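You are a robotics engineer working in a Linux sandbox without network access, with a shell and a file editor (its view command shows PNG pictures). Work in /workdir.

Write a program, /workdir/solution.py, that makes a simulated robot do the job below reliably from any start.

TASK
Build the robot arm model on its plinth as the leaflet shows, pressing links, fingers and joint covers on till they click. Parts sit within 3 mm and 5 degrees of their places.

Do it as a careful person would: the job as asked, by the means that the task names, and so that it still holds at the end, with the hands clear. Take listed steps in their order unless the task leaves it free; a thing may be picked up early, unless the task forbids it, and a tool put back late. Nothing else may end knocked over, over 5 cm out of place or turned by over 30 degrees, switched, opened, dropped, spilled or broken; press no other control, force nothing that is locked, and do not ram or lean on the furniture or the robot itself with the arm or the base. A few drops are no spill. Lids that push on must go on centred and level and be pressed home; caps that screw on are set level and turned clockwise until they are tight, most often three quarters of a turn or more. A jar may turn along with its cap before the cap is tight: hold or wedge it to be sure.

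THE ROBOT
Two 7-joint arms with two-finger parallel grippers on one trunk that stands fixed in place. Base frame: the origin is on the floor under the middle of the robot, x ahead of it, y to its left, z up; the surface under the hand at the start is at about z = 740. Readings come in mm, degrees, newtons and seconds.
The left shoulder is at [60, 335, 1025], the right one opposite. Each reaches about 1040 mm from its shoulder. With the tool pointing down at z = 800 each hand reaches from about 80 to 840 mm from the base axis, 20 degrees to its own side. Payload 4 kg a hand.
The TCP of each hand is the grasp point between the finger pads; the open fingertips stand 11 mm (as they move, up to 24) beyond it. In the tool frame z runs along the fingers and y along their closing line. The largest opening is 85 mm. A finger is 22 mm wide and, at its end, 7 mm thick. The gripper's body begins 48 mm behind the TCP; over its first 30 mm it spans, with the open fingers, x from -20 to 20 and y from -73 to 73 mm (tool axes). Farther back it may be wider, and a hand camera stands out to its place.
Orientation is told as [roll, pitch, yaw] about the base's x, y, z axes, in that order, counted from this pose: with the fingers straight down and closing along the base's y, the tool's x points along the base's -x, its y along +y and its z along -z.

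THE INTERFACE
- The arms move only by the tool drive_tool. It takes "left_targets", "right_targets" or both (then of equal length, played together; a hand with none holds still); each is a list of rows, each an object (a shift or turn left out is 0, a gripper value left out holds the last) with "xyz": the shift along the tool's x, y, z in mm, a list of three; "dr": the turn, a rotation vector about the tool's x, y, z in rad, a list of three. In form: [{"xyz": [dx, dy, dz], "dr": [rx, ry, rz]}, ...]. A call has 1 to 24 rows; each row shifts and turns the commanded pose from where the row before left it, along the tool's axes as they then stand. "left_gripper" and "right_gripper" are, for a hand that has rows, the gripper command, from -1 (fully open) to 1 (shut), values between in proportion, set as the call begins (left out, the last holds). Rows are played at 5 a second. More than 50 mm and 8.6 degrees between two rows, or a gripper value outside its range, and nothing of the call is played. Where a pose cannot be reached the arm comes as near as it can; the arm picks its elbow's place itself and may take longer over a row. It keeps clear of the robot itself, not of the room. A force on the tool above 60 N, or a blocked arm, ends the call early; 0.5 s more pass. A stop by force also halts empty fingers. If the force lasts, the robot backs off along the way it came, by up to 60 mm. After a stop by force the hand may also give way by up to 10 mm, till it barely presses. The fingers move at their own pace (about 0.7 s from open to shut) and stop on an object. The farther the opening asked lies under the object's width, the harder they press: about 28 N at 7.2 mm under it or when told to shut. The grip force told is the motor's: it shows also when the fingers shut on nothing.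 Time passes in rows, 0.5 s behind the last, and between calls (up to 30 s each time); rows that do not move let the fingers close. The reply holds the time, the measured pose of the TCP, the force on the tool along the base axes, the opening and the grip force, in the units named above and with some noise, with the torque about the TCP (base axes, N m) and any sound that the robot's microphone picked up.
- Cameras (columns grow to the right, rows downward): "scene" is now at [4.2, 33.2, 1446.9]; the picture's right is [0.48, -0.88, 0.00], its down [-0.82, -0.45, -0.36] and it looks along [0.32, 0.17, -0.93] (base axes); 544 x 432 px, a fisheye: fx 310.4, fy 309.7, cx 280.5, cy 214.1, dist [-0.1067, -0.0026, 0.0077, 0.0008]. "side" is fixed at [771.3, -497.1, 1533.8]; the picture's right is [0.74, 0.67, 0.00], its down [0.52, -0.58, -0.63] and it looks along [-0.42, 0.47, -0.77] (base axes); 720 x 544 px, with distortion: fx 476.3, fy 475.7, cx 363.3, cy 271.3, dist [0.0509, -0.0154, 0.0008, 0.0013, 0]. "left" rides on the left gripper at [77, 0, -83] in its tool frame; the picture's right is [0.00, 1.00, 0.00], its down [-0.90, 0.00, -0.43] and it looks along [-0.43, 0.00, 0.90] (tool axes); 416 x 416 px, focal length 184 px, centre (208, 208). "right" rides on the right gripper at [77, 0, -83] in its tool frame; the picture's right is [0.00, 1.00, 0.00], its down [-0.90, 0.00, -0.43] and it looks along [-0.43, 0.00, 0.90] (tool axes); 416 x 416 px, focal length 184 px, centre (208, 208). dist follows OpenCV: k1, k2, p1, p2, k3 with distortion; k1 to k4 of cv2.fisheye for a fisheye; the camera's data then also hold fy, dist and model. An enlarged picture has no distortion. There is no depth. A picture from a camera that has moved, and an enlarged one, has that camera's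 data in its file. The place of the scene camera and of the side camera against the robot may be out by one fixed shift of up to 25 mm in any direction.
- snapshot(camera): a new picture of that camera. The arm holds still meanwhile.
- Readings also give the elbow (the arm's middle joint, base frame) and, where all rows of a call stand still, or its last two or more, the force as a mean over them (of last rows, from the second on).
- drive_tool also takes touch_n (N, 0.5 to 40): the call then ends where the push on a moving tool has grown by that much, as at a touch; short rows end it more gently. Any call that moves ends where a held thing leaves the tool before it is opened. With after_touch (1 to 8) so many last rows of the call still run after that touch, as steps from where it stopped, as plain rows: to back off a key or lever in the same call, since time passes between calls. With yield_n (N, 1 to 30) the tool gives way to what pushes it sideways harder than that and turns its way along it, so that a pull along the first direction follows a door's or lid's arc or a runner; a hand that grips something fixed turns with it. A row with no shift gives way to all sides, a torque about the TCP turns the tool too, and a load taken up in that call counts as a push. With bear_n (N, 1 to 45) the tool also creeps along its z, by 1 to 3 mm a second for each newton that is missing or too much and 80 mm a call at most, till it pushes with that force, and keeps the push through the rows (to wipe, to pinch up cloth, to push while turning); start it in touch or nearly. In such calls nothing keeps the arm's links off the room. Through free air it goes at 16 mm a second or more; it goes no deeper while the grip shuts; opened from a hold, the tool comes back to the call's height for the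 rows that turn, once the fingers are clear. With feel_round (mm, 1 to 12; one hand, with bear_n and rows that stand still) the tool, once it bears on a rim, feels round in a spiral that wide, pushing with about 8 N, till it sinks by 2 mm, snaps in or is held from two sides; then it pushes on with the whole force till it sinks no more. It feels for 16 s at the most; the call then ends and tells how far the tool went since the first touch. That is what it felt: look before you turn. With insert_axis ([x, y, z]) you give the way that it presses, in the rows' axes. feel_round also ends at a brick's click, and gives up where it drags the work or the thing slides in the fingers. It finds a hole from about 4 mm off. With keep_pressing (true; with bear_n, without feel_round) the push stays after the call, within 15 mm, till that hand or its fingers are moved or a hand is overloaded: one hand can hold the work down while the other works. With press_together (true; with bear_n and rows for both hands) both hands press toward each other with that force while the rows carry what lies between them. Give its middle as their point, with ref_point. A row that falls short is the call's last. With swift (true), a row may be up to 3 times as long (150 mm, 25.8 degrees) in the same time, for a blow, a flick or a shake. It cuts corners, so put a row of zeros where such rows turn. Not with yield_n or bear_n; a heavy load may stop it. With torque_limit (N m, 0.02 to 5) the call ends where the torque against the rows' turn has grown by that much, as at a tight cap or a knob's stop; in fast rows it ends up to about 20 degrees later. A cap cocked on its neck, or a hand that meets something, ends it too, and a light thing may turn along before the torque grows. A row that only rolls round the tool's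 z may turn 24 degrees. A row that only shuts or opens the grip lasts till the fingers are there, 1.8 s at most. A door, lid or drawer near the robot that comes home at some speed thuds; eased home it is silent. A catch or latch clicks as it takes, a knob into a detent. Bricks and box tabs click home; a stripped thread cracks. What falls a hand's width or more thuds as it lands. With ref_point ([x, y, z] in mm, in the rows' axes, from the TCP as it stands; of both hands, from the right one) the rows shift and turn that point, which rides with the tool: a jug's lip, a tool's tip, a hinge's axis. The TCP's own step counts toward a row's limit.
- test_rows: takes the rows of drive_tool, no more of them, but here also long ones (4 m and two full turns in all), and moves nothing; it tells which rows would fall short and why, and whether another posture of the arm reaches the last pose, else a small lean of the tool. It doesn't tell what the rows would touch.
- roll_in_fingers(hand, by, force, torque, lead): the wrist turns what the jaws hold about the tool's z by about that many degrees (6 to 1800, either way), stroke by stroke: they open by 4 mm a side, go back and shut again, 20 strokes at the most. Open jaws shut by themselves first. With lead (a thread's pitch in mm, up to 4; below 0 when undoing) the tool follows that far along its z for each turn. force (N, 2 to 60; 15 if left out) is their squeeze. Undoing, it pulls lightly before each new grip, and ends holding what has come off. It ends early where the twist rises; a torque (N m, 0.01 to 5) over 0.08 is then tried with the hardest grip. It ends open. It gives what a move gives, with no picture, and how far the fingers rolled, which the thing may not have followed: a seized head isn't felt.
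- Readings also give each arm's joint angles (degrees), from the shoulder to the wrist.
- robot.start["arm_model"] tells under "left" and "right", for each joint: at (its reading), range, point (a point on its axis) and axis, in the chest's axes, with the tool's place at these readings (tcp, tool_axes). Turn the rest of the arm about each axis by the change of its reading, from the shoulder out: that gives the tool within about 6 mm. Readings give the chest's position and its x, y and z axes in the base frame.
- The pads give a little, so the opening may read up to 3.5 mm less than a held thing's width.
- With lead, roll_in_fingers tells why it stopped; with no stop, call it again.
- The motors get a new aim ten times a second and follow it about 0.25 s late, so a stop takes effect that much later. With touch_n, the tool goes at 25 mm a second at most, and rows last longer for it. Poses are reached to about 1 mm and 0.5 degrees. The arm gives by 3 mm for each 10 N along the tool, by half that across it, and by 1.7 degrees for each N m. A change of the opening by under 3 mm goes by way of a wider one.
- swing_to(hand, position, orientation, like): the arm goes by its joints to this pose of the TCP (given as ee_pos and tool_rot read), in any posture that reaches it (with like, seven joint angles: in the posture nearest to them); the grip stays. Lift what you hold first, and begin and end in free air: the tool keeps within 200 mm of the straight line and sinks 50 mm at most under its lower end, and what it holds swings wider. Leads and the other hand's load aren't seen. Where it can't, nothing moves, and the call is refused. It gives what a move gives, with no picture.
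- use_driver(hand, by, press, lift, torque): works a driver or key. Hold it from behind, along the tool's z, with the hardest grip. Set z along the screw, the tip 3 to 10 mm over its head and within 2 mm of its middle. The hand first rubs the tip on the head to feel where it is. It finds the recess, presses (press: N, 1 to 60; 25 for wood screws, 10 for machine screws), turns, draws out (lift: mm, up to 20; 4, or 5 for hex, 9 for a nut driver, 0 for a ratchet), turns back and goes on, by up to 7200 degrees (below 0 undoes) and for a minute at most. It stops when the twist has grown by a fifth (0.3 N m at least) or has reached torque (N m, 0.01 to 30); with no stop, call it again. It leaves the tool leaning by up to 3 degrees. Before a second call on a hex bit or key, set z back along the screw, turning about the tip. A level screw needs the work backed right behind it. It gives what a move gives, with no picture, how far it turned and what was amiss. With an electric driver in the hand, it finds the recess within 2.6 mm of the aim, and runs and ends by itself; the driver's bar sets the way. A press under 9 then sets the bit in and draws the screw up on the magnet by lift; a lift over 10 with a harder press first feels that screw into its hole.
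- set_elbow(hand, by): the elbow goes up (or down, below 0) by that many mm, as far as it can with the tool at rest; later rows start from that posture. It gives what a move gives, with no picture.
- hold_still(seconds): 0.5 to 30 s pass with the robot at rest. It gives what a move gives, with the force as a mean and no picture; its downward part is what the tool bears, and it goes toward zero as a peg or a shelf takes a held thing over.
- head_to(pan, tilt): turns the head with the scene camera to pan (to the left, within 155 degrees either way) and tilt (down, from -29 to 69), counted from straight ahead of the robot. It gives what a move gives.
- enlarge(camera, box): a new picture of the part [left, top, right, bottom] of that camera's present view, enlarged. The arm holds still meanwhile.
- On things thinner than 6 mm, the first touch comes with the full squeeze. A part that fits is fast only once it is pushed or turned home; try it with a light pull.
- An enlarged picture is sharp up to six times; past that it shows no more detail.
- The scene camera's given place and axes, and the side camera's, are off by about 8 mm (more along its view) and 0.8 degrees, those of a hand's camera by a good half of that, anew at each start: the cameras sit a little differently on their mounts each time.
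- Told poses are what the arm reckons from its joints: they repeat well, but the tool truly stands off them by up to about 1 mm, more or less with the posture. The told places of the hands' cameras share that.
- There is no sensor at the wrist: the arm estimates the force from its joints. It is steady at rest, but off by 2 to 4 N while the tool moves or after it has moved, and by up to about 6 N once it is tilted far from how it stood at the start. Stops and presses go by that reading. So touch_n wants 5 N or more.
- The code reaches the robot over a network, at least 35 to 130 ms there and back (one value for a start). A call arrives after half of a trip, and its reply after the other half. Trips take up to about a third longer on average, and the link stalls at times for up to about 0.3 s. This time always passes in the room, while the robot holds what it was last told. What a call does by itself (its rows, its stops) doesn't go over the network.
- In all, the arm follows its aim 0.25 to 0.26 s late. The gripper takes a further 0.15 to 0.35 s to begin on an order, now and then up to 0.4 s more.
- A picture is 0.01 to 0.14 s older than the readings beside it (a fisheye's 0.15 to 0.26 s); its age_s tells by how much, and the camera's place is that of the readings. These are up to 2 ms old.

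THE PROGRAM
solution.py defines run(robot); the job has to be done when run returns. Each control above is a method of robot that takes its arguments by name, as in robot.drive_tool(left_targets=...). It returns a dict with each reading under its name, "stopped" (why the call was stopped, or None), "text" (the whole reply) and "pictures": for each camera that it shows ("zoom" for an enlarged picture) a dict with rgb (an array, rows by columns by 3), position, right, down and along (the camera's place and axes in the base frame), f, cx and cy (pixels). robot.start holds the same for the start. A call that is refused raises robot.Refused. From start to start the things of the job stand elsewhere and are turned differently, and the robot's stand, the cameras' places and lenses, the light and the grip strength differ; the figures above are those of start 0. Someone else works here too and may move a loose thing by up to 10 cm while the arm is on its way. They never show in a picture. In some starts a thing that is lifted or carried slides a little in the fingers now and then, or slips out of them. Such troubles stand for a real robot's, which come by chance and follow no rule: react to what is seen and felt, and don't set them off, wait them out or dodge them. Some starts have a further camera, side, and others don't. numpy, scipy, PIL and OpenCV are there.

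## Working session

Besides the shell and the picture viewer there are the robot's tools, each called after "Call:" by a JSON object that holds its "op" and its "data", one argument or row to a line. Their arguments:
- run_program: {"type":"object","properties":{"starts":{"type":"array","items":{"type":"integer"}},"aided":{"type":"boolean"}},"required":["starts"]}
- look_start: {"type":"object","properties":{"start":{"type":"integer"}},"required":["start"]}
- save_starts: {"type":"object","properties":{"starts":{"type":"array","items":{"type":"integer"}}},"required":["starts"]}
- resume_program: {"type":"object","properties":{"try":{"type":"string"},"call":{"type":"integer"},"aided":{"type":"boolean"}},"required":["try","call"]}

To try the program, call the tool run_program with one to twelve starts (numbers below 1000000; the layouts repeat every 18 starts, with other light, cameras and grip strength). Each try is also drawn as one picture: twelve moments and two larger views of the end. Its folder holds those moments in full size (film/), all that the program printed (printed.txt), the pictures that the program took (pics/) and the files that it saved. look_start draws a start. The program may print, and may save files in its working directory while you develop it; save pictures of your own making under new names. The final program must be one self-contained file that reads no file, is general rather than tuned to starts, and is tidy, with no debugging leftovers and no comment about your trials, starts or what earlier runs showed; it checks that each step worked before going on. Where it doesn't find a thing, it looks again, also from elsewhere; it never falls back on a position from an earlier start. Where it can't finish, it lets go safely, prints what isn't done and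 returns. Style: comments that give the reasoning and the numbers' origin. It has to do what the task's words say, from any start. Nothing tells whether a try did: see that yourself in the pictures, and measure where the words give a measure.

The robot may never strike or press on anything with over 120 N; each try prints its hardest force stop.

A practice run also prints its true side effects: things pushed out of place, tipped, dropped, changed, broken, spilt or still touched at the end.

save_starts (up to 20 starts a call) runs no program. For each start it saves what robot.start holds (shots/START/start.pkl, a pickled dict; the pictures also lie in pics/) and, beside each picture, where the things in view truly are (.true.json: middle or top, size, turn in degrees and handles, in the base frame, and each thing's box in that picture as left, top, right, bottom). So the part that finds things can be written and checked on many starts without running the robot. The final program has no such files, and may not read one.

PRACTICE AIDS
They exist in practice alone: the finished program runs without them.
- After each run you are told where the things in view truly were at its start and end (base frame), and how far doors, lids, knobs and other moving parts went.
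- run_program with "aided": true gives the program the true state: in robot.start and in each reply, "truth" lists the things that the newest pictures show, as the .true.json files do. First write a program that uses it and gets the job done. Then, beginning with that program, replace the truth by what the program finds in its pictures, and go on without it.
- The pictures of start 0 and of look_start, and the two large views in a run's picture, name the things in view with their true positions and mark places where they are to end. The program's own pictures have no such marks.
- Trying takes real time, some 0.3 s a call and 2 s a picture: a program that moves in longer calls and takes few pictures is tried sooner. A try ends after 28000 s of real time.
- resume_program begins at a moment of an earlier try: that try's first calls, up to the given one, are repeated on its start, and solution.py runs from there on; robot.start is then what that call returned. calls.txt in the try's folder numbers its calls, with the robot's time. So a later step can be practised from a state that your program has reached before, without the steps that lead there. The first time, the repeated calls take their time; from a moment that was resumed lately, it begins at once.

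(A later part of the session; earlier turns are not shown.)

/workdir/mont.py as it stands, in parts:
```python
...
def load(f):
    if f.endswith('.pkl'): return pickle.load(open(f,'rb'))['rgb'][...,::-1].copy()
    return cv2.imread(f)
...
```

```bash
cd /workdir && cat src/i_move.py src/j_build.py src/dbg.py tmp/x.py mk.sh; cat runs/012_start0/printed.txt | tail -30
```

```text
# --------------------------------------------------------------------------------------
# Picking parts up and moving them about the table
# --------------------------------------------------------------------------------------

HOVER = 70.0        # mm over a grip: the camera's axis crosses the tool's 78 mm beyond the TCP
LIFT = 45.0         # clears the highest lying part, the post with its 31 mm


class Handler(Surveyor):
    def other(self, arm):
        return self.rig.left if arm is self.rig.right else self.rig.right

    def grip_posture(self, space, T, hold, least):
        """The joint angles for coming down on a part at T with that gap to all else, or None."""
        grip = T @ hold.G
        q = space.reach(grip, hold.opening, least, at_table=True)
        above = None if q is None else space.chain.refine(shift(0, 0, HOVER) @ grip, q)
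        if above is not None and space.chain.within(above, 0.7) and space.gap(above, hold.opening) >= least:
            return q
        return None

    def can_grip(self, *arguments):
        return self.grip_posture(*arguments) is not None

    def above(self, arm, grip, height):
        """Goes over the grip, in the posture that leads down to it."""
        goal, q = shift(0, 0, height) @ grip, arm.chain.solve(grip)
        self.travel(arm, goal, None if q is None else arm.chain.refine(goal, q))

    def take(self, arm, thing, hold):
        """Looks at a part from close by and picks it up. False if it lay elsewhere: plan anew."""
        room = self.room
        self.park(self.other(arm))
        self.above(arm, thing.T @ hold.G, HOVER)
        arm.go(arm.aim, opening=hold.opening)
        if self.look_at(arm, thing) > 14:
            return False
        grip, space = thing.T @ hold.G, Space(room, arm, but=[thing])
        if space.reach(grip, hold.opening, 2, at_table=True) is None:
            return False
        arm.settle(shift(0, 0, thing.kind.thick + 4) @ grip, within=0.6)
        stop = arm.move(grip, touch_n=9, rest=1)
        if stop and arm.now()[2, 3] > grip[2, 3] + 1.5:
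            raise Trouble(f"the fingers met something on the way down to the {thing.kind.name}")
        arm.grip(0)
        if arm.opening() < 10:
            raise Trouble(f"the fingers missed the {thing.kind.name}")
        arm.load = Thing(thing.kind, inv(arm.now()) @ thing.T)
        arm.load.T[1, 3] = inv(hold.G)[1, 3]        # the jaws centre it
        arm.hold = hold
        if thing is room.plinth:
            room.plinth = None
        else:
            room.loose.remove(thing)
        arm.go(shift(0, 0, LIFT) @ arm.aim, step=15)
        self.check_load(arm)
        return True

    def check_load(self, arm):
        if arm.opening() < 10:
            name, arm.load = arm.load.kind.name, None
            raise Trouble(f"the {name} slipped out of the fingers")

    def put(self, arm, T):
        """Lays the held part down at T."""
        room, kind = self.room, arm.load.kind
        grip = T @ inv(arm.load.T)
        self.above(arm, grip, LIFT)
        self.check_load(arm)
        arm.go(shift(0, 0, 8) @ grip, step=15)
        arm.move(grip, touch_n=9, rest=1)
        self.check_load(arm)
        thing = Thing(kind, levelled(arm.now() @ arm.load.T, room.level))
        arm.grip(arm.hold.opening)
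        arm.load = None
        if kind is PLINTH:
            room.plinth = thing
        else:
            room.loose.append(thing)
        arm.go(shift(0, 0, HOVER) @ arm.aim, step=20)
        self.look_at(arm, thing)
        return thing

    def plan_carry(self, thing, places):
        """An arm, a hold and a place: as early a place as can be, with the wrist turning little."""
        spaces = [Space(self.room, arm, but=[thing], alone=True) for arm in self.arms]
        for least in (10, 3):
            for _, holds in itertools.groupby(carrying_holds(thing.kind), lambda hold: abs(hold.lean)):
                picks = [(space, hold, q) for hold in holds for space in spaces
                         if (q := self.grip_posture(space, thing.T, hold, least)) is not None]
                for T in itertools.islice(places(thing), 300) if picks else ():
                    ways = [(np.abs(q - end).max() + 100 * hold.rank, space.arm, hold) for space, hold, q in picks
                            if (end := self.grip_posture(space, T, hold, 8)) is not None]
                    if ways:
                        return *min(ways, key=lambda way: way[0])[1:], T
        raise Trouble(f"no hand can move the {thing.kind.name} to a good place")

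    def carry(self, thing, places):
        """Moves a part to one of places(thing)."""
        for _ in range(4):
            arm, hold, T = self.plan_carry(thing, places)
            log('CARRY', thing.kind.name, arm.name, hold.side, hold.lean, thing.middle(), '->', apply(T, thing.kind.middle), round(heading(inv(thing.T) @ T)))  #DEV
            if self.take(arm, thing, hold):
                return self.put(arm, T)
        raise Trouble(f"the {thing.kind.name} does not stay where it was seen")

    def free_spots(self, thing, keep_off=()):
        """Places (x, y) with room for the part and for fingers round it, the nearest first."""
        room = self.room
        taken = cKDTree(np.vstack([room.points(but=[thing]), *(other.points() for other in keep_off)])[:, :2])
        grid = box(range(270, 720, 25), range(-300, 380, 25), (0,))[:, :2]
        gap = np.minimum(taken.query(grid)[0], [room.inside(spot) - 10 for spot in grid]) - thing.kind.radius
        cost = np.linalg.norm(grid - thing.middle()[:2], axis=1) - 5 * np.minimum(gap, 50)
        return [grid[k] for k in np.argsort(cost) if gap[k] > 22]


# --------------------------------------------------------------------------------------
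# Building
#
# The pegs stand level and the plinth is light: a push on a peg would tip it over. So the model
# is set sideways to the robot, the left hand presses each part on, and the right hand backs the
# joint from behind with its shut fingers.
# --------------------------------------------------------------------------------------

def brace_pose(step):
    """The helper's pose in the plinth's frame: pointing 20 degrees down, which keeps its wrist
    high, with the upper edge of the fingertips on the joint's axis."""
    back = step.backing.seat
    x, y, _ = apply(inv(back), step.seat[:3, 3])
    return back @ shift(x, y, 0) @ turn(Z, 90) @ turn(Y, -20) @ shift(-11, 0, -tip_length(0))


def look_poses(step):
    """The presser's two poses (plinth's frame) from which the held part does not hide its seat."""
    seated = step.seat @ step.hold.G
    sideways = X if abs(np.sin(np.radians(step.hold.side))) > 0.7 else Z
    away = 45 * Z - 75 * Y if step.host is None else (15 * Z if step.hold.lean else 0) - 45 * Y
    return [shift(away + 55 * side * sideways) @ seated for side in (1, -1)]


class Builder(Handler):
    def __init__(self, robot):
        super().__init__(robot)
        self.presser, self.helper = self.arms
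        self.site = None

    def whole_model(self, T):
        return [Thing(PLINTH, T), *(Thing(step.kind, T @ step.seat) for step in STEPS)]

    def workable(self, T):
        """Whether both arms reach all their poses, clear of all else, with the plinth at T."""
        room = self.room
        spaces = [Space(room, arm, but=room.things(), alone=True) for arm in self.arms]
        for step in STEPS:
            seated = T @ step.seat @ step.hold.G
            q = spaces[0].reach(seated, step.hold.width, 12)
            if q is None:
                return False
            for look in look_poses(step):
                k = self.presser.chain.refine(T @ look, q)
                if k is None or not self.presser.chain.within(k, 0.4) or spaces[0].gap(k, step.hold.width) < 12:
                    return False
            if step.backing and spaces[1].reach(T @ brace_pose(step), 0, 12) is None:
                return False
        return True

    def in_the_way(self, T):
        """The loose parts within 2 cm of where the plinth would stand."""
        return [thing for thing in self.room.loose
                if np.linalg.norm(np.maximum(np.abs(apply(inv(T), thing.points())[:, :2]) - (75, 56), 0),
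                                  axis=1).min() < 20]

    def choose_site(self):
        """A pose for the plinth with its label to the left hand, about midway between the arms."""
        room, sites = self.room, []
        for x, y, yaw in itertools.product(range(440, 660, 15), range(-150, 200, 15), (180, 173, 187)):
            T = shift(x, y, room.level) @ turn(Z, yaw)
            if min(map(room.inside, apply(T, box((-75, 75), (-56, 56), (0,))))) > 30:
                cost = np.hypot(x - 510, 0.6 * (y + 10)) + 4 * abs(yaw - 180) + 70 * len(self.in_the_way(T))
                sites.append((cost, T))
        for _, T in sorted(sites, key=lambda site: site[0]):
            if self.workable(T):
                return T
        raise Trouble("there is no room to build the model")

    def handy_places(self, thing):
        """Poses in which the presser could pick the part up even beside the finished model."""
        step = next(step for step in STEPS if step.kind is thing.kind)
        model = self.whole_model(self.site)
        space = Space(self.room, self.presser, but=[thing], more=model, alone=True)
        for spot in self.free_spots(thing, model)[:150]:
            for yaw in (0, 45, -45, 90, -90, 135, -135, 180):
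                T = (shift(*spot, self.room.level) @ turn(Z, heading(thing.T) + yaw)
                     @ shift(-thing.kind.middle * (1, 1, 0)))
                if any(self.can_grip(space, spun, step.hold, 20) for spun in self.spins(thing.kind, T)):
                    yield T
                elif thing.kind in COVERS:
                    break

    @staticmethod
    def spins(kind, T):
        """A round cover may be taken as turned any way."""
        if kind not in COVERS:
            return [T]
        return [shift(T[:3, 3]) @ turn(Z, yaw) for yaw in (0, 30, -30, 60, -60, 90, -90, 120, -120, 150, -150, 180)]

    def set_up_plinth(self):
        self.site = self.choose_site()
        log('SITE', self.site[:3, 3], heading(self.site))  #DEV
        while blocking := self.in_the_way(self.site):
            self.carry(blocking[0], self.handy_places)
        distance, angle = apart(self.room.plinth.T, self.site)
        if distance > 8 or angle > 3:
            self.carry(self.room.plinth, lambda _: [self.site])
        if not self.workable(self.room.plinth.T):
            raise Trouble("the plinth does not stand where it can be worked on")

    def pick_up(self, step):
        """Takes the step's part with the presser; first has it laid handier if that is needed."""
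        room = self.room
        for _ in range(6):
            things = [thing for thing in room.loose if thing.kind is step.kind]
            if not things:
                raise Trouble(f"the {step.name} is not to be seen")
            for thing in things:
                space = Space(room, self.presser, but=[thing], alone=True)
                T = next((T for T in self.spins(thing.kind, thing.T) if self.can_grip(space, T, step.hold, 7)), None)
                if T is not None:
                    thing.T = T
                    if self.take(self.presser, thing, step.hold):
                        return
                    break
            else:
                self.carry(max(things, key=lambda thing: thing.T[1, 3]), self.handy_places)
        raise Trouble(f"the {step.name} cannot be picked up")

    def brace(self, step):
        arm, goal = self.helper, self.room.plinth.T @ brace_pose(step)
        behind = shift(30 * self.room.plinth.T[:3, 1]) @ goal
        if arm.opening() > 3:
            arm.grip(0)
        q = arm.chain.solve(goal)
        self.travel(arm, behind, None if q is None else arm.chain.refine(behind, q))
        arm.settle(shift(3 * self.room.plinth.T[:3, 1]) @ goal, within=0.6, step=10)
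        arm.go(arm.aim @ inv(shift(3 * self.room.plinth.T[:3, 1]) @ goal) @ goal, rest=1)

    def in_front(self, arm):
        """The pieces of a held part, which may hide the model."""
        return [apply(arm.now(), piece) for piece in arm.load.pieces()] if arm.load else []

    def measure(self, step, order):
        """Looks at the seat from both sides, and at the held part."""
        room, arm, views, seen = self.room, self.presser, [], False
        for look in look_poses(step)[::order]:
            arm.go(room.plinth.T @ look, rest=1, step=25)
            self.check_load(arm)
            seen = self.find_load(arm) or seen
            target = Thing(LABEL, room.plinth.T).corners() if step.host is None else \
                apply(room.plinth.T @ step.seat, box((-35, 35), (-35, 35), (0,)))
            views.append(arm.view(target, 10))
            views[-1].hidden += self.in_front(arm)
        if not seen:
            raise Trouble(f"the {step.name} cannot be made out in the fingers")
        self.find_model(views, spread_of(3, (0.7, 0.2, 1)), 4.0)

    def press(self, step):
        """Pushes the held part home, in short steps, till it clicks. Tells whether it did."""
        room, arm = self.room, self.presser
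        seated = room.plinth.T @ step.seat @ inv(arm.load.T)
        way = room.plinth.T[:3, :3] @ step.way
        before = shift(-way * (step.depth + 3)) @ seated
        arm.go(shift(-way * 15) @ before, step=25)
        arm.settle(before, step=8)
        self.check_load(arm)
        start, idle = arm.aim, arm.force()
        self.rig.heard = ""
        for depth in [step.depth / 2 + 3, *np.arange(step.depth + 2, step.depth + 16, 1.5)]:
            stop = arm.move(shift(way * depth) @ start, step=2, rest=2)
            push, short = (idle - arm.force()) @ way, (seated[:3, 3] - arm.now()[:3, 3]) @ way
            log('PRESS', round(depth - step.depth - 3, 1), 'short', round(short, 1), 'push', round(push, 1), self.rig.heard.split(), 'side', apply(inv(room.plinth.T @ step.seat), apply(arm.now(), arm.load.T[:3, 3])))  #DEV
            if "snap" in self.rig.heard:
                arm.move(shift(way * min(depth, step.depth + 3)) @ start, step=2)
                return True
            if stop or push > (14 if short < 2 else 8):
                break
        arm.go(start, step=3)
        return False

    def let_go(self, step):
        arm = self.presser
        arm.grip(step.hold.width + 9)
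        arm.load = None
        arm.go(arm.aim @ shift(0, 0, -20), step=8)
        if step.backing:
            self.helper.go(shift(30 * self.room.plinth.T[:3, 1]) @ self.helper.aim, step=10)
        arm.go(arm.aim @ shift(0, 0, -50), step=20, rest=1)

    def build(self, step):
        room, arm = self.room, self.presser
        self.pick_up(step)
        look, q = room.plinth.T @ look_poses(step)[0], arm.chain.solve(room.plinth.T @ step.seat @ step.hold.G)
        self.travel(arm, look, None if q is None else arm.chain.refine(look, q))
        self.check_load(arm)
        view = arm.view(np.vstack([thing.corners() for thing in room.model()]), 10)
        self.find_model([view], spread_of((6, 6, 1), (0.2, 0.2, 3)), 9.0, self.in_front(arm))
        if step.backing:
            self.brace(step)
        for order in (1, -1, 1):
            self.measure(step, order)
            if self.press(step):
                break
        else:
            raise Trouble(f"the {step.name} does not go home")
        self.let_go(step)
        room.built.append(step)
        view = arm.view(np.vstack([thing.corners() for thing in room.model()]), 10)
        self.find_model([view], spread_of((6, 6, 1), (0.2, 0.2, 3)), 6.0)

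# ---- dev only
import pickle as _pk, time as _tm
np.set_printoptions(precision=2,suppress=True,linewidth=170)
def log(*a):
    with open('log.txt','a') as f: print(*a,file=f)
def _rec(control,a,r):
    if isinstance(r,dict): r=dict(r,pictures={k:dict(p,rgb=cv2.imencode('.png',np.ascontiguousarray(p['rgb']))[1]) for k,p in (r.get('pictures') or {}).items()})
    with open('rec.pkl','ab') as f: _pk.dump((control,a,r),f)
_init=Rig.__init__
def _init2(self,robot):
    _rec('start',{},robot.start); _init(self,robot)
Rig.__init__=_init2
_call=Rig.call
_n=[0]
def _logged(self,control,**a):
    try: r=_call(self,control,**a)
    except self.robot.Refused as e:
        log('   REFUSED',control,e); _rec(control,a,str(e)); raise
    _n[0]+=1; _rec(control,a,r)
    self.truth=r.get('truth',getattr(self,'truth',None))
    if control in('enlarge','snapshot'): return r
    h=a.get('hand') or ('left' if 'left_targets' in a else 'right')
    ex=[l[:170] for l in r['text'].split('\n') if not l.startswith(('left_','right_','chest','head','time','left joints','right joints','stopped','stops so','hardest','tru'))]
    o={k:v for k,v in a.items() if 'targets' not in k and k not in('position','orientation','like','hand','insert_axis')}
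    log('   #%d %.1f %s %s'%(_n[0],r['time'],control[:5],h[0]),len(a.get(h+'_targets',[])),{k:round(v,2) for k,v in o.items()} or '',r[h+'_ee_pos'],r[h+'_tool_rot'],'F',r[h+'_force'],'w',r[h+'_grip_width'],r[h+'_gripper_force'],'q',[round(x) for x in r[h+'_joint angles']],(r['stopped'] or '')[:110],ex or '')
    return r
Rig.call=_logged
def dump(name,o): _pk.dump(o,open(name+'.pkl','wb'))
def vd(v): return dict(rgb=v.rgb.astype(np.uint8),right=v.told[:3,0],down=v.told[:3,1],along=v.told[:3,2],position=v.told[:3,3],f=v.f,cx=v.centre[0]+.5,cy=v.centre[1]+.5,hidden=v.hidden,err=inv(v.told)@v.T)
_NAMES={"model plinth":PLINTH,"shoulder post":POST,"upper arm link":UPPER,"forearm link":FORE,"gripper body":BODY,"gripper finger":FINGER,"large joint cover":LARGE,"medium joint cover":MEDIUM,"small joint cover":SMALL}
def check(b,thing):
    tr=[t for t in getattr(b.rig,'truth',None) or [] if _NAMES.get(t['name']) is thing.kind]
    if not tr: return ''
    t=min(tr,key=lambda t:np.linalg.norm(thing.middle()-t['centre']))
    return 'TRUTH d %s yaw %s tilt %s'%((thing.middle()-t['centre'])[:2],t.get('yaw'),t.get('tilt'))
_shown=[0]
def show(name,views,things,around=()):
    ims=[]
    for v in views:
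        im=(255*(np.clip(v.rgb[...,::-1],0,255)/255)**.7).astype(np.uint8).copy()
        for t in things:
            ar=[*around,*(p for o in things if o is not t for p in o.pieces())]
            pts,_=rim_points(v,t.T,t.kind,ar)
            for u in v.project(apply(t.T,pts)): cv2.circle(im,tuple(np.round(u*16).astype(int).tolist()),14,(0,0,255),-1,cv2.LINE_AA,4)
            p,n,e,_=match(v,t.T,t.kind,0.5,ar)
            if len(p):
                for u,x in zip(e,np.sum((v.project(apply(t.T,p))-e)*n,1)):
                    if abs(x)<1: cv2.circle(im,tuple(np.round(u*16).astype(int).tolist()),14,(0,255,255),-1,cv2.LINE_AA,4)
        ims.append(im)
    _shown[0]+=1
    n='v%03d_%s_%d'%(_shown[0],name,_n[0])
    cv2.imwrite(n+'.jpg',np.hstack(ims)); dump(n,dict(views=[vd(v) for v in views],things=[(t.kind.name,t.T) for t in things],around=list(around)))
def run(robot):
    import traceback
    b=Builder(robot)
    try:
        b.park(*b.arms); b.map_tall_things(); b.get_bearings(); b.set_up_plinth()
        for step in STEPS:
            log('STEP',step.name); b.build(step); print('built',step.name)
        b.park(*b.arms)
    except Exception:
        print(traceback.format_exc()[-900:])
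#!/bin/bash
# mk.sh test.py : dev solution = src + logging + test main
cat src/[a-y]_*.py src/dbg.py $1 > solution.py
Traceback (most recent call last):
  File "solution.py", line 1561, in run
    log('STEP',step.name); b.build(step); print('built',step.name)
                           ~~~~~~~^^^^^^
  File "solution.py", line 1497, in build
    raise Trouble(f"the {step.name} does not go home")
<run_path>.Trouble: the shoulder post does not go home
```

```bash
cd /workdir && python3 - <<'E'
import pickle
f=open('runs/012_start0/rec.pkl','rb')
n=0
while True:
    try: c,a,r=pickle.load(f)
    except EOFError: break
    if isinstance(r,dict) and r.get('truth') and n>120:
        for t in r['truth']:
            if t['name'] in('shoulder post','model plinth'): print(n,c,r.get('heard'),{k:v for k,v in t.items() if k not in('box','boxes')})
    n+=1
E
grep '^   #' runs/012_start0/log.txt | sed -n 75,100p | cut -c1-220
```

```text
121 enlarge None {'name': 'model plinth', 'centre': [545.0, 74.0, 753.0], 'size': [150.0, 112.0, 26.0], 'yaw': -180.0, 'tilt': 0, 'foot_top_z': [740.0, 766.0]}
121 enlarge None {'name': 'shoulder post', 'centre': [508.0, 129.0, 840.0], 'size': [52.0, 98.0, 31.0], 'yaw': -180.0, 'tilt': 90, 'foot_top_z': [790.0, 889.0]}
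122 enlarge None {'name': 'model plinth', 'centre': [545.0, 74.0, 753.0], 'size': [150.0, 112.0, 26.0], 'yaw': -180.0, 'tilt': 0, 'foot_top_z': [740.0, 766.0]}
122 enlarge None {'name': 'shoulder post', 'centre': [508.0, 129.0, 840.0], 'size': [52.0, 98.0, 31.0], 'yaw': -180.0, 'tilt': 90, 'foot_top_z': [790.0, 889.0]}
123 drive_tool None {'name': 'model plinth', 'centre': [545.0, 74.0, 753.0], 'size': [150.0, 112.0, 26.0], 'yaw': -180.0, 'tilt': 0, 'foot_top_z': [740.0, 766.0]}
123 drive_tool None {'name': 'shoulder post', 'centre': [619.0, 129.0, 840.0], 'size': [52.0, 98.0, 31.0], 'yaw': -180.0, 'tilt': 90, 'foot_top_z': [791.0, 889.0]}
124 enlarge None {'name': 'model plinth', 'centre': [545.0, 74.0, 753.0], 'size': [150.0, 112.0, 26.0], 'yaw': -180.0, 'tilt': 0, 'foot_top_z': [740.0, 766.0]}
124 enlarge None {'name': 'shoulder post', 'centre': [619.0, 129.0, 840.0], 'size': [52.0, 98.0, 31.0], 'yaw': -180.0, 'tilt': 90, 'foot_top_z': [791.0, 889.0]}
125 enlarge None {'name': 'model plinth', 'centre': [545.0, 74.0, 753.0], 'size': [150.0, 112.0, 26.0], 'yaw': -180.0, 'tilt': 0, 'foot_top_z': [740.0, 766.0]}
125 enlarge None {'name': 'shoulder post', 'centre': [619.0, 129.0, 840.0], 'size': [52.0, 98.0, 31.0], 'yaw': -180.0, 'tilt': 90, 'foot_top_z': [791.0, 889.0]}
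126 drive_tool None {'name': 'model plinth', 'centre': [545.0, 74.0, 753.0], 'size': [150.0, 112.0, 26.0], 'yaw': -180.0, 'tilt': 0, 'foot_top_z': [740.0, 766.0]}
126 drive_tool None {'name': 'shoulder post', 'centre': [563.0, 54.0, 835.0], 'size': [52.0, 98.0, 31.0], 'yaw': -179.0, 'tilt': 90, 'foot_top_z': [786.0, 884.0]}
127 drive_tool None {'name': 'model plinth', 'centre': [545.0, 74.0, 753.0], 'size': [150.0, 112.0, 26.0], 'yaw': -180.0, 'tilt': 0, 'foot_top_z': [740.0, 766.0]}
127 drive_tool None {'name': 'shoulder post', 'centre': [564.0, 54.0, 820.0], 'size': [52.0, 98.0, 31.0], 'yaw': -179.0, 'tilt': 90, 'foot_top_z': [771.0, 869.0]}
128 drive_tool None {'name': 'model plinth', 'centre': [545.0, 74.0, 753.0], 'size': [150.0, 112.0, 26.0], 'yaw': -180.0, 'tilt': 0, 'foot_top_z': [740.0, 766.0]}
128 drive_tool None {'name': 'shoulder post', 'centre': [564.0, 54.0, 819.0], 'size': [52.0, 98.0, 31.0], 'yaw': -179.0, 'tilt': 90, 'foot_top_z': [770.0, 868.0]}
129 drive_tool None {'name': 'model plinth', 'centre': [545.0, 74.0, 753.0], 'size': [150.0, 112.0, 26.0], 'yaw': -180.0, 'tilt': 0, 'foot_top_z': [740.0, 766.0]}
129 drive_tool None {'name': 'shoulder post', 'centre': [563.0, 54.0, 820.0], 'size': [52.0, 98.0, 31.0], 'yaw': -179.0, 'tilt': 90, 'foot_top_z': [771.0, 869.0]}
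130 drive_tool None {'name': 'model plinth', 'centre': [545.0, 74.0, 753.0], 'size': [150.0, 112.0, 26.0], 'yaw': -180.0, 'tilt': 0, 'foot_top_z': [740.0, 766.0]}
130 drive_tool None {'name': 'shoulder post', 'centre': [564.0, 54.0, 820.0], 'size': [52.0, 98.0, 31.0], 'yaw': -179.0, 'tilt': 90, 'foot_top_z': [771.0, 869.0]}
131 drive_tool None {'name': 'model plinth', 'centre': [545.0, 74.0, 753.0], 'size': [150.0, 112.0, 26.0], 'yaw': -180.0, 'tilt': 0, 'foot_top_z': [740.0, 766.0]}
131 drive_tool None {'name': 'shoulder post', 'centre': [564.0, 54.0, 820.0], 'size': [52.0, 98.0, 31.0], 'yaw': -179.0, 'tilt': 90, 'foot_top_z': [771.0, 869.0]}
132 drive_tool None {'name': 'model plinth', 'centre': [545.0, 74.0, 753.0], 'size': [150.0, 112.0, 26.0], 'yaw': -180.0, 'tilt': 0, 'foot_top_z': [740.0, 766.0]}
132 drive_tool None {'name': 'shoulder post', 'centre': [563.0, 54.0, 807.0], 'size': [52.0, 98.0, 31.0], 'yaw': -179.0, 'tilt': 90, 'foot_top_z': [758.0, 856.0]}
133 drive_tool None {'name': 'model plinth', 'centre': [545.0, 74.0, 753.0], 'size': [150.0, 112.0, 26.0], 'yaw': -180.0, 'tilt': 0, 'foot_top_z': [740.0, 766.0]}
133 drive_tool None {'name': 'shoulder post', 'centre': [563.0, 54.0, 798.0], 'size': [52.0, 98.0, 31.0], 'yaw': -179.0, 'tilt': 90, 'foot_top_z': [749.0, 847.0]}
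134 drive_tool None {'name': 'model plinth', 'centre': [545.0, 74.0, 753.0], 'size': [150.0, 112.0, 26.0], 'yaw': -180.0, 'tilt': 0, 'foot_top_z': [740.0, 766.0]}
134 drive_tool None {'name': 'shoulder post', 'centre': [563.0, 54.0, 797.0], 'size': [52.0, 98.0, 31.0], 'yaw': -179.0, 'tilt': 90, 'foot_top_z': [748.0, 846.0]}
135 drive_tool None {'name': 'model plinth', 'centre': [545.0, 74.0, 753.0], 'size': [150.0, 112.0, 26.0], 'yaw': -180.0, 'tilt': 0, 'foot_top_z': [740.0, 766.0]}
135 drive_tool None {'name': 'shoulder post', 'centre': [563.0, 54.0, 795.0], 'size': [52.0, 98.0, 31.0], 'yaw': -179.0, 'tilt': 90, 'foot_top_z': [746.0, 844.0]}
136 drive_tool None {'name': 'model plinth', 'centre': [545.0, 74.0, 753.0], 'size': [150.0, 112.0, 26.0], 'yaw': -180.0, 'tilt': 0, 'foot_top_z': [740.0, 766.0]}
136 drive_tool None {'name': 'shoulder post', 'centre': [563.0, 54.0, 795.0], 'size': [52.0, 98.0, 31.0], 'yaw': -179.0, 'tilt': 90, 'foot_top_z': [746.0, 844.0]}
137 drive_tool None {'name': 'model plinth', 'centre': [545.0, 74.0, 753.0], 'size': [150.0, 112.0, 26.0], 'yaw': -180.0, 'tilt': 0, 'foot_top_z': [740.0, 766.0]}
137 drive_tool None {'name': 'shoulder post', 'centre': [564.0, 54.0, 795.0], 'size': [52.0, 98.0, 31.0], 'yaw': -180.0, 'tilt': 90, 'foot_top_z': [746.0, 844.0]}
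138 drive_tool None {'name': 'model plinth', 'centre': [545.0, 74.0, 753.0], 'size': [150.0, 112.0, 26.0], 'yaw': -180.0, 'tilt': 0, 'foot_top_z': [740.0, 766.0]}
138 drive_tool None {'name': 'shoulder post', 'centre': [564.0, 54.0, 795.0], 'size': [52.0, 98.0, 31.0], 'yaw': -180.0, 'tilt': 90, 'foot_top_z': [746.0, 844.0]}
139 drive_tool None {'name': 'model plinth', 'centre': [545.0, 74.0, 753.0], 'size': [150.0, 112.0, 26.0], 'yaw': -180.0, 'tilt': 0, 'foot_top_z': [740.0, 766.0]}
139 drive_tool None {'name': 'shoulder post', 'centre': [564.0, 54.0, 795.0], 'size': [52.0, 98.0, 31.0], 'yaw': -180.0, 'tilt': 90, 'foot_top_z': [746.0, 844.0]}
140 drive_tool None {'name': 'model plinth', 'centre': [545.0, 74.0, 753.0], 'size': [150.0, 112.0, 26.0], 'yaw': -180.0, 'tilt': 0, 'foot_top_z': [740.0, 766.0]}
140 drive_tool None {'name': 'shoulder post', 'centre': [564.0, 54.0, 795.0], 'size': [52.0, 98.0, 31.0], 'yaw': -180.0, 'tilt': 90, 'foot_top_z': [746.0, 844.0]}
141 drive_tool None {'name': 'model plinth', 'centre': [545.0, 74.0, 753.0], 'size': [150.0, 112.0, 26.0], 'yaw': -180.0, 'tilt': 0, 'foot_top_z': [740.0, 766.0]}
141 drive_tool None {'name': 'shoulder post', 'centre': [564.0, 54.0, 795.0], 'size': [52.0, 98.0, 31.0], 'yaw': -180.0, 'tilt': 90, 'foot_top_z': [746.0, 844.0]}
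142 drive_tool None {'name': 'model plinth', 'centre': [545.0, 74.0, 753.0], 'size': [150.0, 112.0, 26.0], 'yaw': -180.0, 'tilt': 0, 'foot_top_z': [740.0, 766.0]}
142 drive_tool None {'name': 'shoulder post', 'centre': [564.0, 54.0, 820.0], 'size': [52.0, 98.0, 31.0], 'yaw': -179.0, 'tilt': 89, 'foot_top_z': [770.0, 869.0]}
143 drive_tool None {'name': 'model plinth', 'centre': [545.0, 74.0, 753.0], 'size': [150.0, 112.0, 26.0], 'yaw': -180.0, 'tilt': 0, 'foot_top_z': [740.0, 766.0]}
143 drive_tool None {'name': 'shoulder post', 'centre': [618.0, 129.0, 840.0], 'size': [52.0, 98.0, 31.0], 'yaw': -180.0, 'tilt': 89, 'foot_top_z': [791.0, 889.0]}
144 enlarge None {'name': 'model plinth', 'centre': [545.0, 74.0, 753.0], 'size': [150.0, 112.0, 26.0], 'yaw': -180.0, 'tilt': 0, 'foot_top_z': [740.0, 766.0]}
144 enlarge None {'name': 'shoulder post', 'centre': [618.0, 129.0, 840.0], 'size': [52.0, 98.0, 31.0], 'yaw': -180.0, 'tilt': 89, 'foot_top_z': [791.0, 889.0]}
145 enlarge None {'name': 'model plinth', 'centre': [545.0, 74.0, 753.0], 'size': [150.0, 112.0, 26.0], 'yaw': -180.0, 'tilt': 0, 'foot_top_z': [740.0, 766.0]}
145 enlarge None {'name': 'shoulder post', 'centre': [618.0, 129.0, 840.0], 'size': [52.0, 98.0, 31.0], 'yaw': -180.0, 'tilt': 89, 'foot_top_z': [791.0, 889.0]}
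146 drive_tool None {'name': 'model plinth', 'centre': [545.0, 74.0, 753.0], 'size': [150.0, 112.0, 26.0], 'yaw': -180.0, 'tilt': 0, 'foot_top_z': [740.0, 766.0]}
146 drive_tool None {'name': 'shoulder post', 'centre': [508.0, 128.0, 840.0], 'size': [52.0, 98.0, 31.0], 'yaw': -180.0, 'tilt': 89, 'foot_top_z': [791.0, 889.0]}
147 enlarge None {'name': 'model plinth', 'centre': [545.0, 74.0, 753.0], 'size': [150.0, 112.0, 26.0], 'yaw': -180.0, 'tilt': 0, 'foot_top_z': [740.0, 766.0]}
147 enlarge None {'name': 'shoulder post', 'centre': [508.0, 128.0, 840.0], 'size': [52.0, 98.0, 31.0], 'yaw': -180.0, 'tilt': 89, 'foot_top_z': [790.0, 889.0]}
148 enlarge None {'name': 'model plinth', 'centre': [545.0, 74.0, 753.0], 'size': [150.0, 112.0, 26.0], 'yaw': -180.0, 'tilt': 0, 'foot_top_z': [740.0, 766.0]}
148 enlarge None {'name': 'shoulder post', 'centre': [508.0, 128.0, 840.0], 'size': [52.0, 98.0, 31.0], 'yaw': -180.0, 'tilt': 89, 'foot_top_z': [790.0, 889.0]}
149 drive_tool None {'name': 'model plinth', 'centre': [545.0, 74.0, 753.0], 'size': [150.0, 112.0, 26.0], 'yaw': -180.0, 'tilt': 0, 'foot_top_z': [740.0, 766.0]}
149 drive_tool None {'name': 'shoulder post', 'centre': [563.0, 52.0, 834.0], 'size': [52.0, 98.0, 31.0], 'yaw': -180.0, 'tilt': 90, 'foot_top_z': [785.0, 883.0]}
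150 drive_tool None {'name': 'model plinth', 'centre': [545.0, 74.0, 753.0], 'size': [150.0, 112.0, 26.0], 'yaw': -180.0, 'tilt': 0, 'foot_top_z': [740.0, 766.0]}
150 drive_tool None {'name': 'shoulder post', 'centre': [563.0, 53.0, 819.0], 'size': [52.0, 98.0, 31.0], 'yaw': -179.0, 'tilt': 90, 'foot_top_z': [770.0, 868.0]}
151 drive_tool None {'name': 'model plinth', 'centre': [545.0, 74.0, 753.0], 'size': [150.0, 112.0, 26.0], 'yaw': -180.0, 'tilt': 0, 'foot_top_z': [740.0, 766.0]}
151 drive_tool None {'name': 'shoulder post', 'centre': [563.0, 54.0, 818.0], 'size': [52.0, 98.0, 31.0], 'yaw': -179.0, 'tilt': 90, 'foot_top_z': [769.0, 867.0]}
152 drive_tool None {'name': 'model plinth', 'centre': [545.0, 74.0, 753.0], 'size': [150.0, 112.0, 26.0], 'yaw': -180.0, 'tilt': 0, 'foot_top_z': [740.0, 766.0]}
152 drive_tool None {'name': 'shoulder post', 'centre': [563.0, 54.0, 819.0], 'size': [52.0, 98.0, 31.0], 'yaw': -179.0, 'tilt': 90, 'foot_top_z': [770.0, 868.0]}
153 drive_tool None {'name': 'model plinth', 'centre': [545.0, 74.0, 753.0], 'size': [150.0, 112.0, 26.0], 'yaw': -180.0, 'tilt': 0, 'foot_top_z': [740.0, 766.0]}
153 drive_tool None {'name': 'shoulder post', 'centre': [564.0, 54.0, 819.0], 'size': [52.0, 98.0, 31.0], 'yaw': -179.0, 'tilt': 90, 'foot_top_z': [770.0, 868.0]}
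154 drive_tool None {'name': 'model plinth', 'centre': [545.0, 74.0, 753.0], 'size': [150.0, 112.0, 26.0], 'yaw': -180.0, 'tilt': 0, 'foot_top_z': [740.0, 766.0]}
154 drive_tool None {'name': 'shoulder post', 'centre': [563.0, 54.0, 820.0], 'size': [52.0, 98.0, 31.0], 'yaw': -179.0, 'tilt': 90, 'foot_top_z': [771.0, 869.0]}
155 drive_tool None {'name': 'model plinth', 'centre': [545.0, 74.0, 753.0], 'size': [150.0, 112.0, 26.0], 'yaw': -180.0, 'tilt': 0, 'foot_top_z': [740.0, 766.0]}
155 drive_tool None {'name': 'shoulder post', 'centre': [563.0, 54.0, 807.0], 'size': [52.0, 98.0, 31.0], 'yaw': -179.0, 'tilt': 90, 'foot_top_z': [758.0, 856.0]}
156 drive_tool None {'name': 'model plinth', 'centre': [545.0, 74.0, 753.0], 'size': [150.0, 112.0, 26.0], 'yaw': -180.0, 'tilt': 0, 'foot_top_z': [740.0, 766.0]}
156 drive_tool None {'name': 'shoulder post', 'centre': [563.0, 54.0, 797.0], 'size': [52.0, 98.0, 31.0], 'yaw': -179.0, 'tilt': 90, 'foot_top_z': [748.0, 846.0]}
157 drive_tool None {'name': 'model plinth', 'centre': [545.0, 74.0, 753.0], 'size': [150.0, 112.0, 26.0], 'yaw': -180.0, 'tilt': 0, 'foot_top_z': [740.0, 766.0]}
157 drive_tool None {'name': 'shoulder post', 'centre': [563.0, 54.0, 796.0], 'size': [52.0, 98.0, 31.0], 'yaw': -179.0, 'tilt': 90, 'foot_top_z': [747.0, 845.0]}
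158 drive_tool None {'name': 'model plinth', 'centre': [545.0, 74.0, 753.0], 'size': [150.0, 112.0, 26.0], 'yaw': -180.0, 'tilt': 0, 'foot_top_z': [740.0, 766.0]}
158 drive_tool None {'name': 'shoulder post', 'centre': [563.0, 54.0, 795.0], 'size': [52.0, 98.0, 31.0], 'yaw': -179.0, 'tilt': 90, 'foot_top_z': [746.0, 844.0]}
159 drive_tool None {'name': 'model plinth', 'centre': [545.0, 74.0, 753.0], 'size': [150.0, 112.0, 26.0], 'yaw': -180.0, 'tilt': 0, 'foot_top_z': [740.0, 766.0]}
159 drive_tool None {'name': 'shoulder post', 'centre': [563.0, 54.0, 795.0], 'size': [52.0, 98.0, 31.0], 'yaw': -180.0, 'tilt': 90, 'foot_top_z': [746.0, 844.0]}
160 drive_tool None {'name': 'model plinth', 'centre': [545.0, 74.0, 753.0], 'size': [150.0, 112.0, 26.0], 'yaw': -180.0, 'tilt': 0, 'foot_top_z': [740.0, 766.0]}
160 drive_tool None {'name': 'shoulder post', 'centre': [563.0, 54.0, 795.0], 'size': [52.0, 98.0, 31.0], 'yaw': -180.0, 'tilt': 90, 'foot_top_z': [746.0, 844.0]}
161 drive_tool None {'name': 'model plinth', 'centre': [545.0, 74.0, 753.0], 'size': [150.0, 112.0, 26.0], 'yaw': -180.0, 'tilt': 0, 'foot_top_z': [740.0, 766.0]}
161 drive_tool None {'name': 'shoulder post', 'centre': [563.0, 54.0, 795.0], 'size': [52.0, 98.0, 31.0], 'yaw': -180.0, 'tilt': 90, 'foot_top_z': [746.0, 844.0]}
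162 drive_tool None {'name': 'model plinth', 'centre': [545.0, 74.0, 753.0], 'size': [150.0, 112.0, 26.0], 'yaw': -180.0, 'tilt': 0, 'foot_top_z': [740.0, 766.0]}
162 drive_tool None {'name': 'shoulder post', 'centre': [564.0, 54.0, 795.0], 'size': [52.0, 98.0, 31.0], 'yaw': -180.0, 'tilt': 90, 'foot_top_z': [746.0, 844.0]}
163 drive_tool None {'name': 'model plinth', 'centre': [545.0, 74.0, 753.0], 'size': [150.0, 112.0, 26.0], 'yaw': -180.0, 'tilt': 0, 'foot_top_z': [740.0, 766.0]}
163 drive_tool None {'name': 'shoulder post', 'centre': [564.0, 54.0, 795.0], 'size': [52.0, 98.0, 31.0], 'yaw': -180.0, 'tilt': 90, 'foot_top_z': [746.0, 844.0]}
164 drive_tool None {'name': 'model plinth', 'centre': [545.0, 74.0, 753.0], 'size': [150.0, 112.0, 26.0], 'yaw': -180.0, 'tilt': 0, 'foot_top_z': [740.0, 766.0]}
164 drive_tool None {'name': 'shoulder post', 'centre': [564.0, 54.0, 820.0], 'size': [52.0, 98.0, 31.0], 'yaw': -179.0, 'tilt': 89, 'foot_top_z': [771.0, 869.0]}
165 drive_tool None {'name': 'model plinth', 'centre': [545.0, 74.0, 753.0], 'size': [150.0, 112.0, 26.0], 'yaw': -180.0, 'tilt': 0, 'foot_top_z': [740.0, 766.0]}
165 drive_tool None {'name': 'shoulder post', 'centre': [508.0, 127.0, 839.0], 'size': [52.0, 98.0, 31.0], 'yaw': -180.0, 'tilt': 89, 'foot_top_z': [790.0, 889.0]}
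166 enlarge None {'name': 'model plinth', 'centre': [545.0, 74.0, 753.0], 'size': [150.0, 112.0, 26.0], 'yaw': -180.0, 'tilt': 0, 'foot_top_z': [740.0, 766.0]}
166 enlarge None {'name': 'shoulder post', 'centre': [508.0, 127.0, 839.0], 'size': [52.0, 98.0, 31.0], 'yaw': -180.0, 'tilt': 89, 'foot_top_z': [790.0, 889.0]}
167 enlarge None {'name': 'model plinth', 'centre': [545.0, 74.0, 753.0], 'size': [150.0, 112.0, 26.0], 'yaw': -180.0, 'tilt': 0, 'foot_top_z': [740.0, 766.0]}
167 enlarge None {'name': 'shoulder post', 'centre': [508.0, 127.0, 839.0], 'size': [52.0, 98.0, 31.0], 'yaw': -180.0, 'tilt': 89, 'foot_top_z': [790.0, 889.0]}
168 drive_tool None {'name': 'model plinth', 'centre': [545.0, 74.0, 753.0], 'size': [150.0, 112.0, 26.0], 'yaw': -180.0, 'tilt': 0, 'foot_top_z': [740.0, 766.0]}
168 drive_tool None {'name': 'shoulder post', 'centre': [618.0, 127.0, 839.0], 'size': [52.0, 98.0, 31.0], 'yaw': -180.0, 'tilt': 89, 'foot_top_z': [790.0, 889.0]}
169 enlarge None {'name': 'model plinth', 'centre': [545.0, 74.0, 753.0], 'size': [150.0, 112.0, 26.0], 'yaw': -180.0, 'tilt': 0, 'foot_top_z': [740.0, 766.0]}
169 enlarge None {'name': 'shoulder post', 'centre': [618.0, 127.0, 839.0], 'size': [52.0, 98.0, 31.0], 'yaw': -180.0, 'tilt': 89, 'foot_top_z': [790.0, 889.0]}
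170 enlarge None {'name': 'model plinth', 'centre': [545.0, 74.0, 753.0], 'size': [150.0, 112.0, 26.0], 'yaw': -180.0, 'tilt': 0, 'foot_top_z': [740.0, 766.0]}
170 enlarge None {'name': 'shoulder post', 'centre': [618.0, 127.0, 839.0], 'size': [52.0, 98.0, 31.0], 'yaw': -180.0, 'tilt': 89, 'foot_top_z': [790.0, 889.0]}
171 drive_tool None {'name': 'model plinth', 'centre': [545.0, 74.0, 753.0], 'size': [150.0, 112.0, 26.0], 'yaw': -180.0, 'tilt': 0, 'foot_top_z': [740.0, 766.0]}
171 drive_tool None {'name': 'shoulder post', 'centre': [562.0, 52.0, 834.0], 'size': [52.0, 98.0, 31.0], 'yaw': -179.0, 'tilt': 90, 'foot_top_z': [785.0, 883.0]}
172 drive_tool None {'name': 'model plinth', 'centre': [545.0, 74.0, 753.0], 'size': [150.0, 112.0, 26.0], 'yaw': -180.0, 'tilt': 0, 'foot_top_z': [740.0, 766.0]}
172 drive_tool None {'name': 'shoulder post', 'centre': [563.0, 52.0, 819.0], 'size': [52.0, 98.0, 31.0], 'yaw': -179.0, 'tilt': 90, 'foot_top_z': [770.0, 868.0]}
173 drive_tool None {'name': 'model plinth', 'centre': [545.0, 74.0, 753.0], 'size': [150.0, 112.0, 26.0], 'yaw': -180.0, 'tilt': 0, 'foot_top_z': [740.0, 766.0]}
173 drive_tool None {'name': 'shoulder post', 'centre': [564.0, 54.0, 819.0], 'size': [52.0, 98.0, 31.0], 'yaw': -180.0, 'tilt': 90, 'foot_top_z': [770.0, 868.0]}
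174 drive_tool None {'name': 'model plinth', 'centre': [545.0, 74.0, 753.0], 'size': [150.0, 112.0, 26.0], 'yaw': -180.0, 'tilt': 0, 'foot_top_z': [740.0, 766.0]}
174 drive_tool None {'name': 'shoulder post', 'centre': [563.0, 54.0, 819.0], 'size': [52.0, 98.0, 31.0], 'yaw': -179.0, 'tilt': 90, 'foot_top_z': [770.0, 868.0]}
175 drive_tool None {'name': 'model plinth', 'centre': [545.0, 74.0, 753.0], 'size': [150.0, 112.0, 26.0], 'yaw': -180.0, 'tilt': 0, 'foot_top_z': [740.0, 766.0]}
175 drive_tool None {'name': 'shoulder post', 'centre': [563.0, 54.0, 819.0], 'size': [52.0, 98.0, 31.0], 'yaw': -179.0, 'tilt': 90, 'foot_top_z': [770.0, 868.0]}
176 drive_tool None {'name': 'model plinth', 'centre': [545.0, 74.0, 753.0], 'size': [150.0, 112.0, 26.0], 'yaw': -180.0, 'tilt': 0, 'foot_top_z': [740.0, 766.0]}
176 drive_tool None {'name': 'shoulder post', 'centre': [564.0, 54.0, 819.0], 'size': [52.0, 98.0, 31.0], 'yaw': -179.0, 'tilt': 90, 'foot_top_z': [770.0, 868.0]}
177 drive_tool None {'name': 'model plinth', 'centre': [545.0, 74.0, 753.0], 'size': [150.0, 112.0, 26.0], 'yaw': -180.0, 'tilt': 0, 'foot_top_z': [740.0, 766.0]}
177 drive_tool None {'name': 'shoulder post', 'centre': [564.0, 54.0, 805.0], 'size': [52.0, 98.0, 31.0], 'yaw': -179.0, 'tilt': 90, 'foot_top_z': [756.0, 855.0]}
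178 drive_tool None {'name': 'model plinth', 'centre': [545.0, 74.0, 753.0], 'size': [150.0, 112.0, 26.0], 'yaw': -180.0, 'tilt': 0, 'foot_top_z': [740.0, 766.0]}
178 drive_tool None {'name': 'shoulder post', 'centre': [564.0, 54.0, 797.0], 'size': [52.0, 98.0, 31.0], 'yaw': -179.0, 'tilt': 90, 'foot_top_z': [748.0, 846.0]}
179 drive_tool None {'name': 'model plinth', 'centre': [545.0, 74.0, 753.0], 'size': [150.0, 112.0, 26.0], 'yaw': -180.0, 'tilt': 0, 'foot_top_z': [740.0, 766.0]}
179 drive_tool None {'name': 'shoulder post', 'centre': [564.0, 54.0, 796.0], 'size': [52.0, 98.0, 31.0], 'yaw': -179.0, 'tilt': 90, 'foot_top_z': [747.0, 845.0]}
180 drive_tool None {'name': 'model plinth', 'centre': [545.0, 74.0, 753.0], 'size': [150.0, 112.0, 26.0], 'yaw': -180.0, 'tilt': 0, 'foot_top_z': [740.0, 766.0]}
180 drive_tool None {'name': 'shoulder post', 'centre': [564.0, 54.0, 795.0], 'size': [52.0, 98.0, 31.0], 'yaw': -179.0, 'tilt': 90, 'foot_top_z': [746.0, 844.0]}
181 drive_tool None {'name': 'model plinth', 'centre': [545.0, 74.0, 753.0], 'size': [150.0, 112.0, 26.0], 'yaw': -180.0, 'tilt': 0, 'foot_top_z': [740.0, 766.0]}
181 drive_tool None {'name': 'shoulder post', 'centre': [564.0, 54.0, 795.0], 'size': [52.0, 98.0, 31.0], 'yaw': -179.0, 'tilt': 90, 'foot_top_z': [746.0, 844.0]}
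182 drive_tool None {'name': 'model plinth', 'centre': [545.0, 74.0, 753.0], 'size': [150.0, 112.0, 26.0], 'yaw': -180.0, 'tilt': 0, 'foot_top_z': [740.0, 766.0]}
182 drive_tool None {'name': 'shoulder post', 'centre': [564.0, 54.0, 795.0], 'size': [52.0, 98.0, 31.0], 'yaw': -179.0, 'tilt': 90, 'foot_top_z': [746.0, 844.0]}
183 drive_tool None {'name': 'model plinth', 'centre': [545.0, 74.0, 753.0], 'size': [150.0, 112.0, 26.0], 'yaw': -180.0, 'tilt': 0, 'foot_top_z': [740.0, 766.0]}
183 drive_tool None {'name': 'shoulder post', 'centre': [564.0, 54.0, 795.0], 'size': [52.0, 98.0, 31.0], 'yaw': -179.0, 'tilt': 90, 'foot_top_z': [746.0, 844.0]}
184 drive_tool None {'name': 'model plinth', 'centre': [545.0, 74.0, 753.0], 'size': [150.0, 112.0, 26.0], 'yaw': -180.0, 'tilt': 0, 'foot_top_z': [740.0, 766.0]}
184 drive_tool None {'name': 'shoulder post', 'centre': [564.0, 54.0, 795.0], 'size': [52.0, 98.0, 31.0], 'yaw': -179.0, 'tilt': 90, 'foot_top_z': [746.0, 844.0]}
185 drive_tool None {'name': 'model plinth', 'centre': [545.0, 74.0, 753.0], 'size': [150.0, 112.0, 26.0], 'yaw': -180.0, 'tilt': 0, 'foot_top_z': [740.0, 766.0]}
185 drive_tool None {'name': 'shoulder post', 'centre': [564.0, 54.0, 819.0], 'size': [52.0, 98.0, 31.0], 'yaw': -179.0, 'tilt': 90, 'foot_top_z': [770.0, 868.0]}
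   #116 237.2 swing l 0  [503.6, 65.4, 836.8] [40.7, -16.7, 174.2] F [3.8, 0.7, -0.9] w 51.5 27.5 q [-15, 59, -42, 86, -10, 53, -7]  
   #117 245.2 swing l 0  [507.7, 138.9, 913.3] [0.9, 74.8, 91.0] F [3.1, -0.5, -1.9] w 51.5 27.9 q [-42, 64, -46, 103, -43, 51, 136]  
   #118 246.3 swing l 0  [507.3, 138.7, 863.8] [0.9, 75.1, 91.0] F [3.2, 0.5, 0.0] w 51.5 28.1 q [-41, 71, -44, 102, -41, 49, 140]  
   #120 247.6 drive l 2  [508.4, 138.6, 863.7] [0.8, 75.1, 90.9] F [2.6, 0.3, -1.6] w 51.5 27.9 q [-41, 71, -44, 101, -41, 49, 140]  
   #123 249.8 drive l 6  [618.8, 138.3, 864.1] [-0.5, 75.0, 89.4] F [2.5, 0.1, -1.0] w 51.5 27.7 q [-32, 75, -42, 77, -38, 60, 128]  
   #126 251.6 drive l 4  [562.8, 63.6, 859.1] [-2.4, 74.6, 88.5] F [1.7, -1.5, -1.0] w 51.5 27.5 q [-31, 74, -48, 93, -43, 43, 136]  
   #127 253.1 drive l 4  [563.8, 63.1, 844.2] [-2.4, 74.6, 88.5] F [3.9, 0.7, -1.3] w 51.5 27.4 q [-31, 76, -47, 92, -43, 43, 137]  
   #128 254.3 drive l 3  [564.1, 63.8, 843.0] [-1.3, 74.8, 89.4] F [2.8, -1.8, -1.3] w 51.5 27.6 q [-31, 76, -47, 92, -43, 43, 136]  
   #129 255.6 drive l 3  [563.0, 63.8, 844.0] [-1.3, 74.8, 89.3] F [3.2, -0.5, -1.6] w 51.5 27.4 q [-31, 76, -47, 92, -43, 43, 136]  
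   #130 256.8 drive l 3  [563.9, 63.9, 843.9] [-1.3, 74.8, 89.4] F [2.7, 0.7, -2.3] w 51.5 28.0 q [-31, 76, -47, 92, -43, 44, 136]  
   #131 258.1 drive l 3  [563.9, 63.9, 843.8] [-3.1, 74.8, 87.6] F [2.7, 0.8, -1.8] w 51.5 27.5 q [-31, 76, -47, 92, -43, 43, 137]  
   #132 260.5 drive l 9  [563.4, 63.4, 830.8] [-2.0, 74.8, 88.5] F [-0.2, 1.2, -0.1] w 51.5 27.6 q [-30, 78, -47, 91, -42, 43, 137]  
   #133 262.6 drive l 7  [563.4, 63.3, 821.6] [-1.9, 74.9, 88.7] F [0.3, -0.1, -0.4] w 51.5 27.7 q [-30, 79, -47, 91, -42, 43, 138]  
   #134 263.8 drive l 3  [563.5, 63.3, 821.0] [-1.9, 74.8, 88.6] F [-0.2, 1.2, 0.0] w 51.5 27.6 q [-30, 79, -47, 91, -42, 43, 138]  
   #135 265.1 drive l 3  [563.4, 63.3, 819.2] [-1.8, 74.8, 88.7] F [-0.8, 2.3, 0.3] w 51.5 27.9 q [-30, 79, -47, 91, -42, 43, 138]  
   #136 266.3 drive l 3  [563.4, 63.2, 819.2] [-1.8, 74.8, 88.6] F [-1.2, 2.4, 1.8] w 51.5 27.5 q [-30, 79, -47, 91, -42, 43, 138]  
   #137 267.5 drive l 3  [563.5, 63.2, 819.1] [-1.9, 75.0, 88.5] F [-1.3, 3.1, 5.3] w 51.5 27.3 q [-30, 79, -47, 91, -42, 43, 138]  
   #138 268.8 drive l 3  [563.5, 63.2, 819.1] [-1.9, 75.1, 88.4] F [-1.7, 3.1, 6.6] w 51.5 27.7 q [-30, 79, -47, 90, -42, 43, 138]  
   #139 270.0 drive l 3  [563.5, 63.1, 819.0] [-2.0, 75.3, 88.3] F [-2.3, 4.1, 9.4] w 51.5 27.4 q [-30, 80, -47, 90, -42, 44, 138]  
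   #140 271.3 drive l 3  [563.5, 63.0, 819.0] [-2.1, 75.4, 88.2] F [-2.1, 4.7, 10.7] w 51.5 27.6 q [-30, 80, -47, 90, -42, 44, 138]  
   #141 272.5 drive l 3  [563.6, 62.9, 818.9] [-2.3, 75.6, 88.0] F [-1.9, 4.6, 13.7] w 51.5 27.8 q [-30, 80, -47, 90, -41, 44, 138]  
   #142 275.6 drive l 12  [563.3, 62.8, 843.3] [-3.3, 74.8, 87.4] F [3.1, 0.9, -2.6] w 51.5 28.3 q [-30, 76, -47, 92, -44, 43, 138]  
   #143 277.2 drive l 5  [618.1, 138.2, 863.9] [-1.3, 74.8, 89.1] F [2.5, -0.3, -1.2] w 51.5 27.4 q [-32, 74, -42, 78, -38, 60, 128]  
   #146 279.4 drive l 6  [508.0, 137.5, 863.9] [0.1, 74.8, 90.2] F [3.7, -0.5, -0.5] w 51.5 27.4 q [-42, 71, -46, 102, -40, 47, 138]  
   #149 281.2 drive l 4  [563.7, 61.6, 857.5] [-1.6, 75.3, 88.8] F [2.5, 1.8, -2.1] w 51.5 27.8 q [-30, 75, -47, 92, -44, 44, 136]  
   #150 282.7 drive l 4  [563.6, 62.2, 843.2] [-1.6, 75.3, 88.9] F [2.3, -0.4, 0.0] w 51.5 28.3 q [-30, 76, -47, 92, -43, 44, 137]  
```

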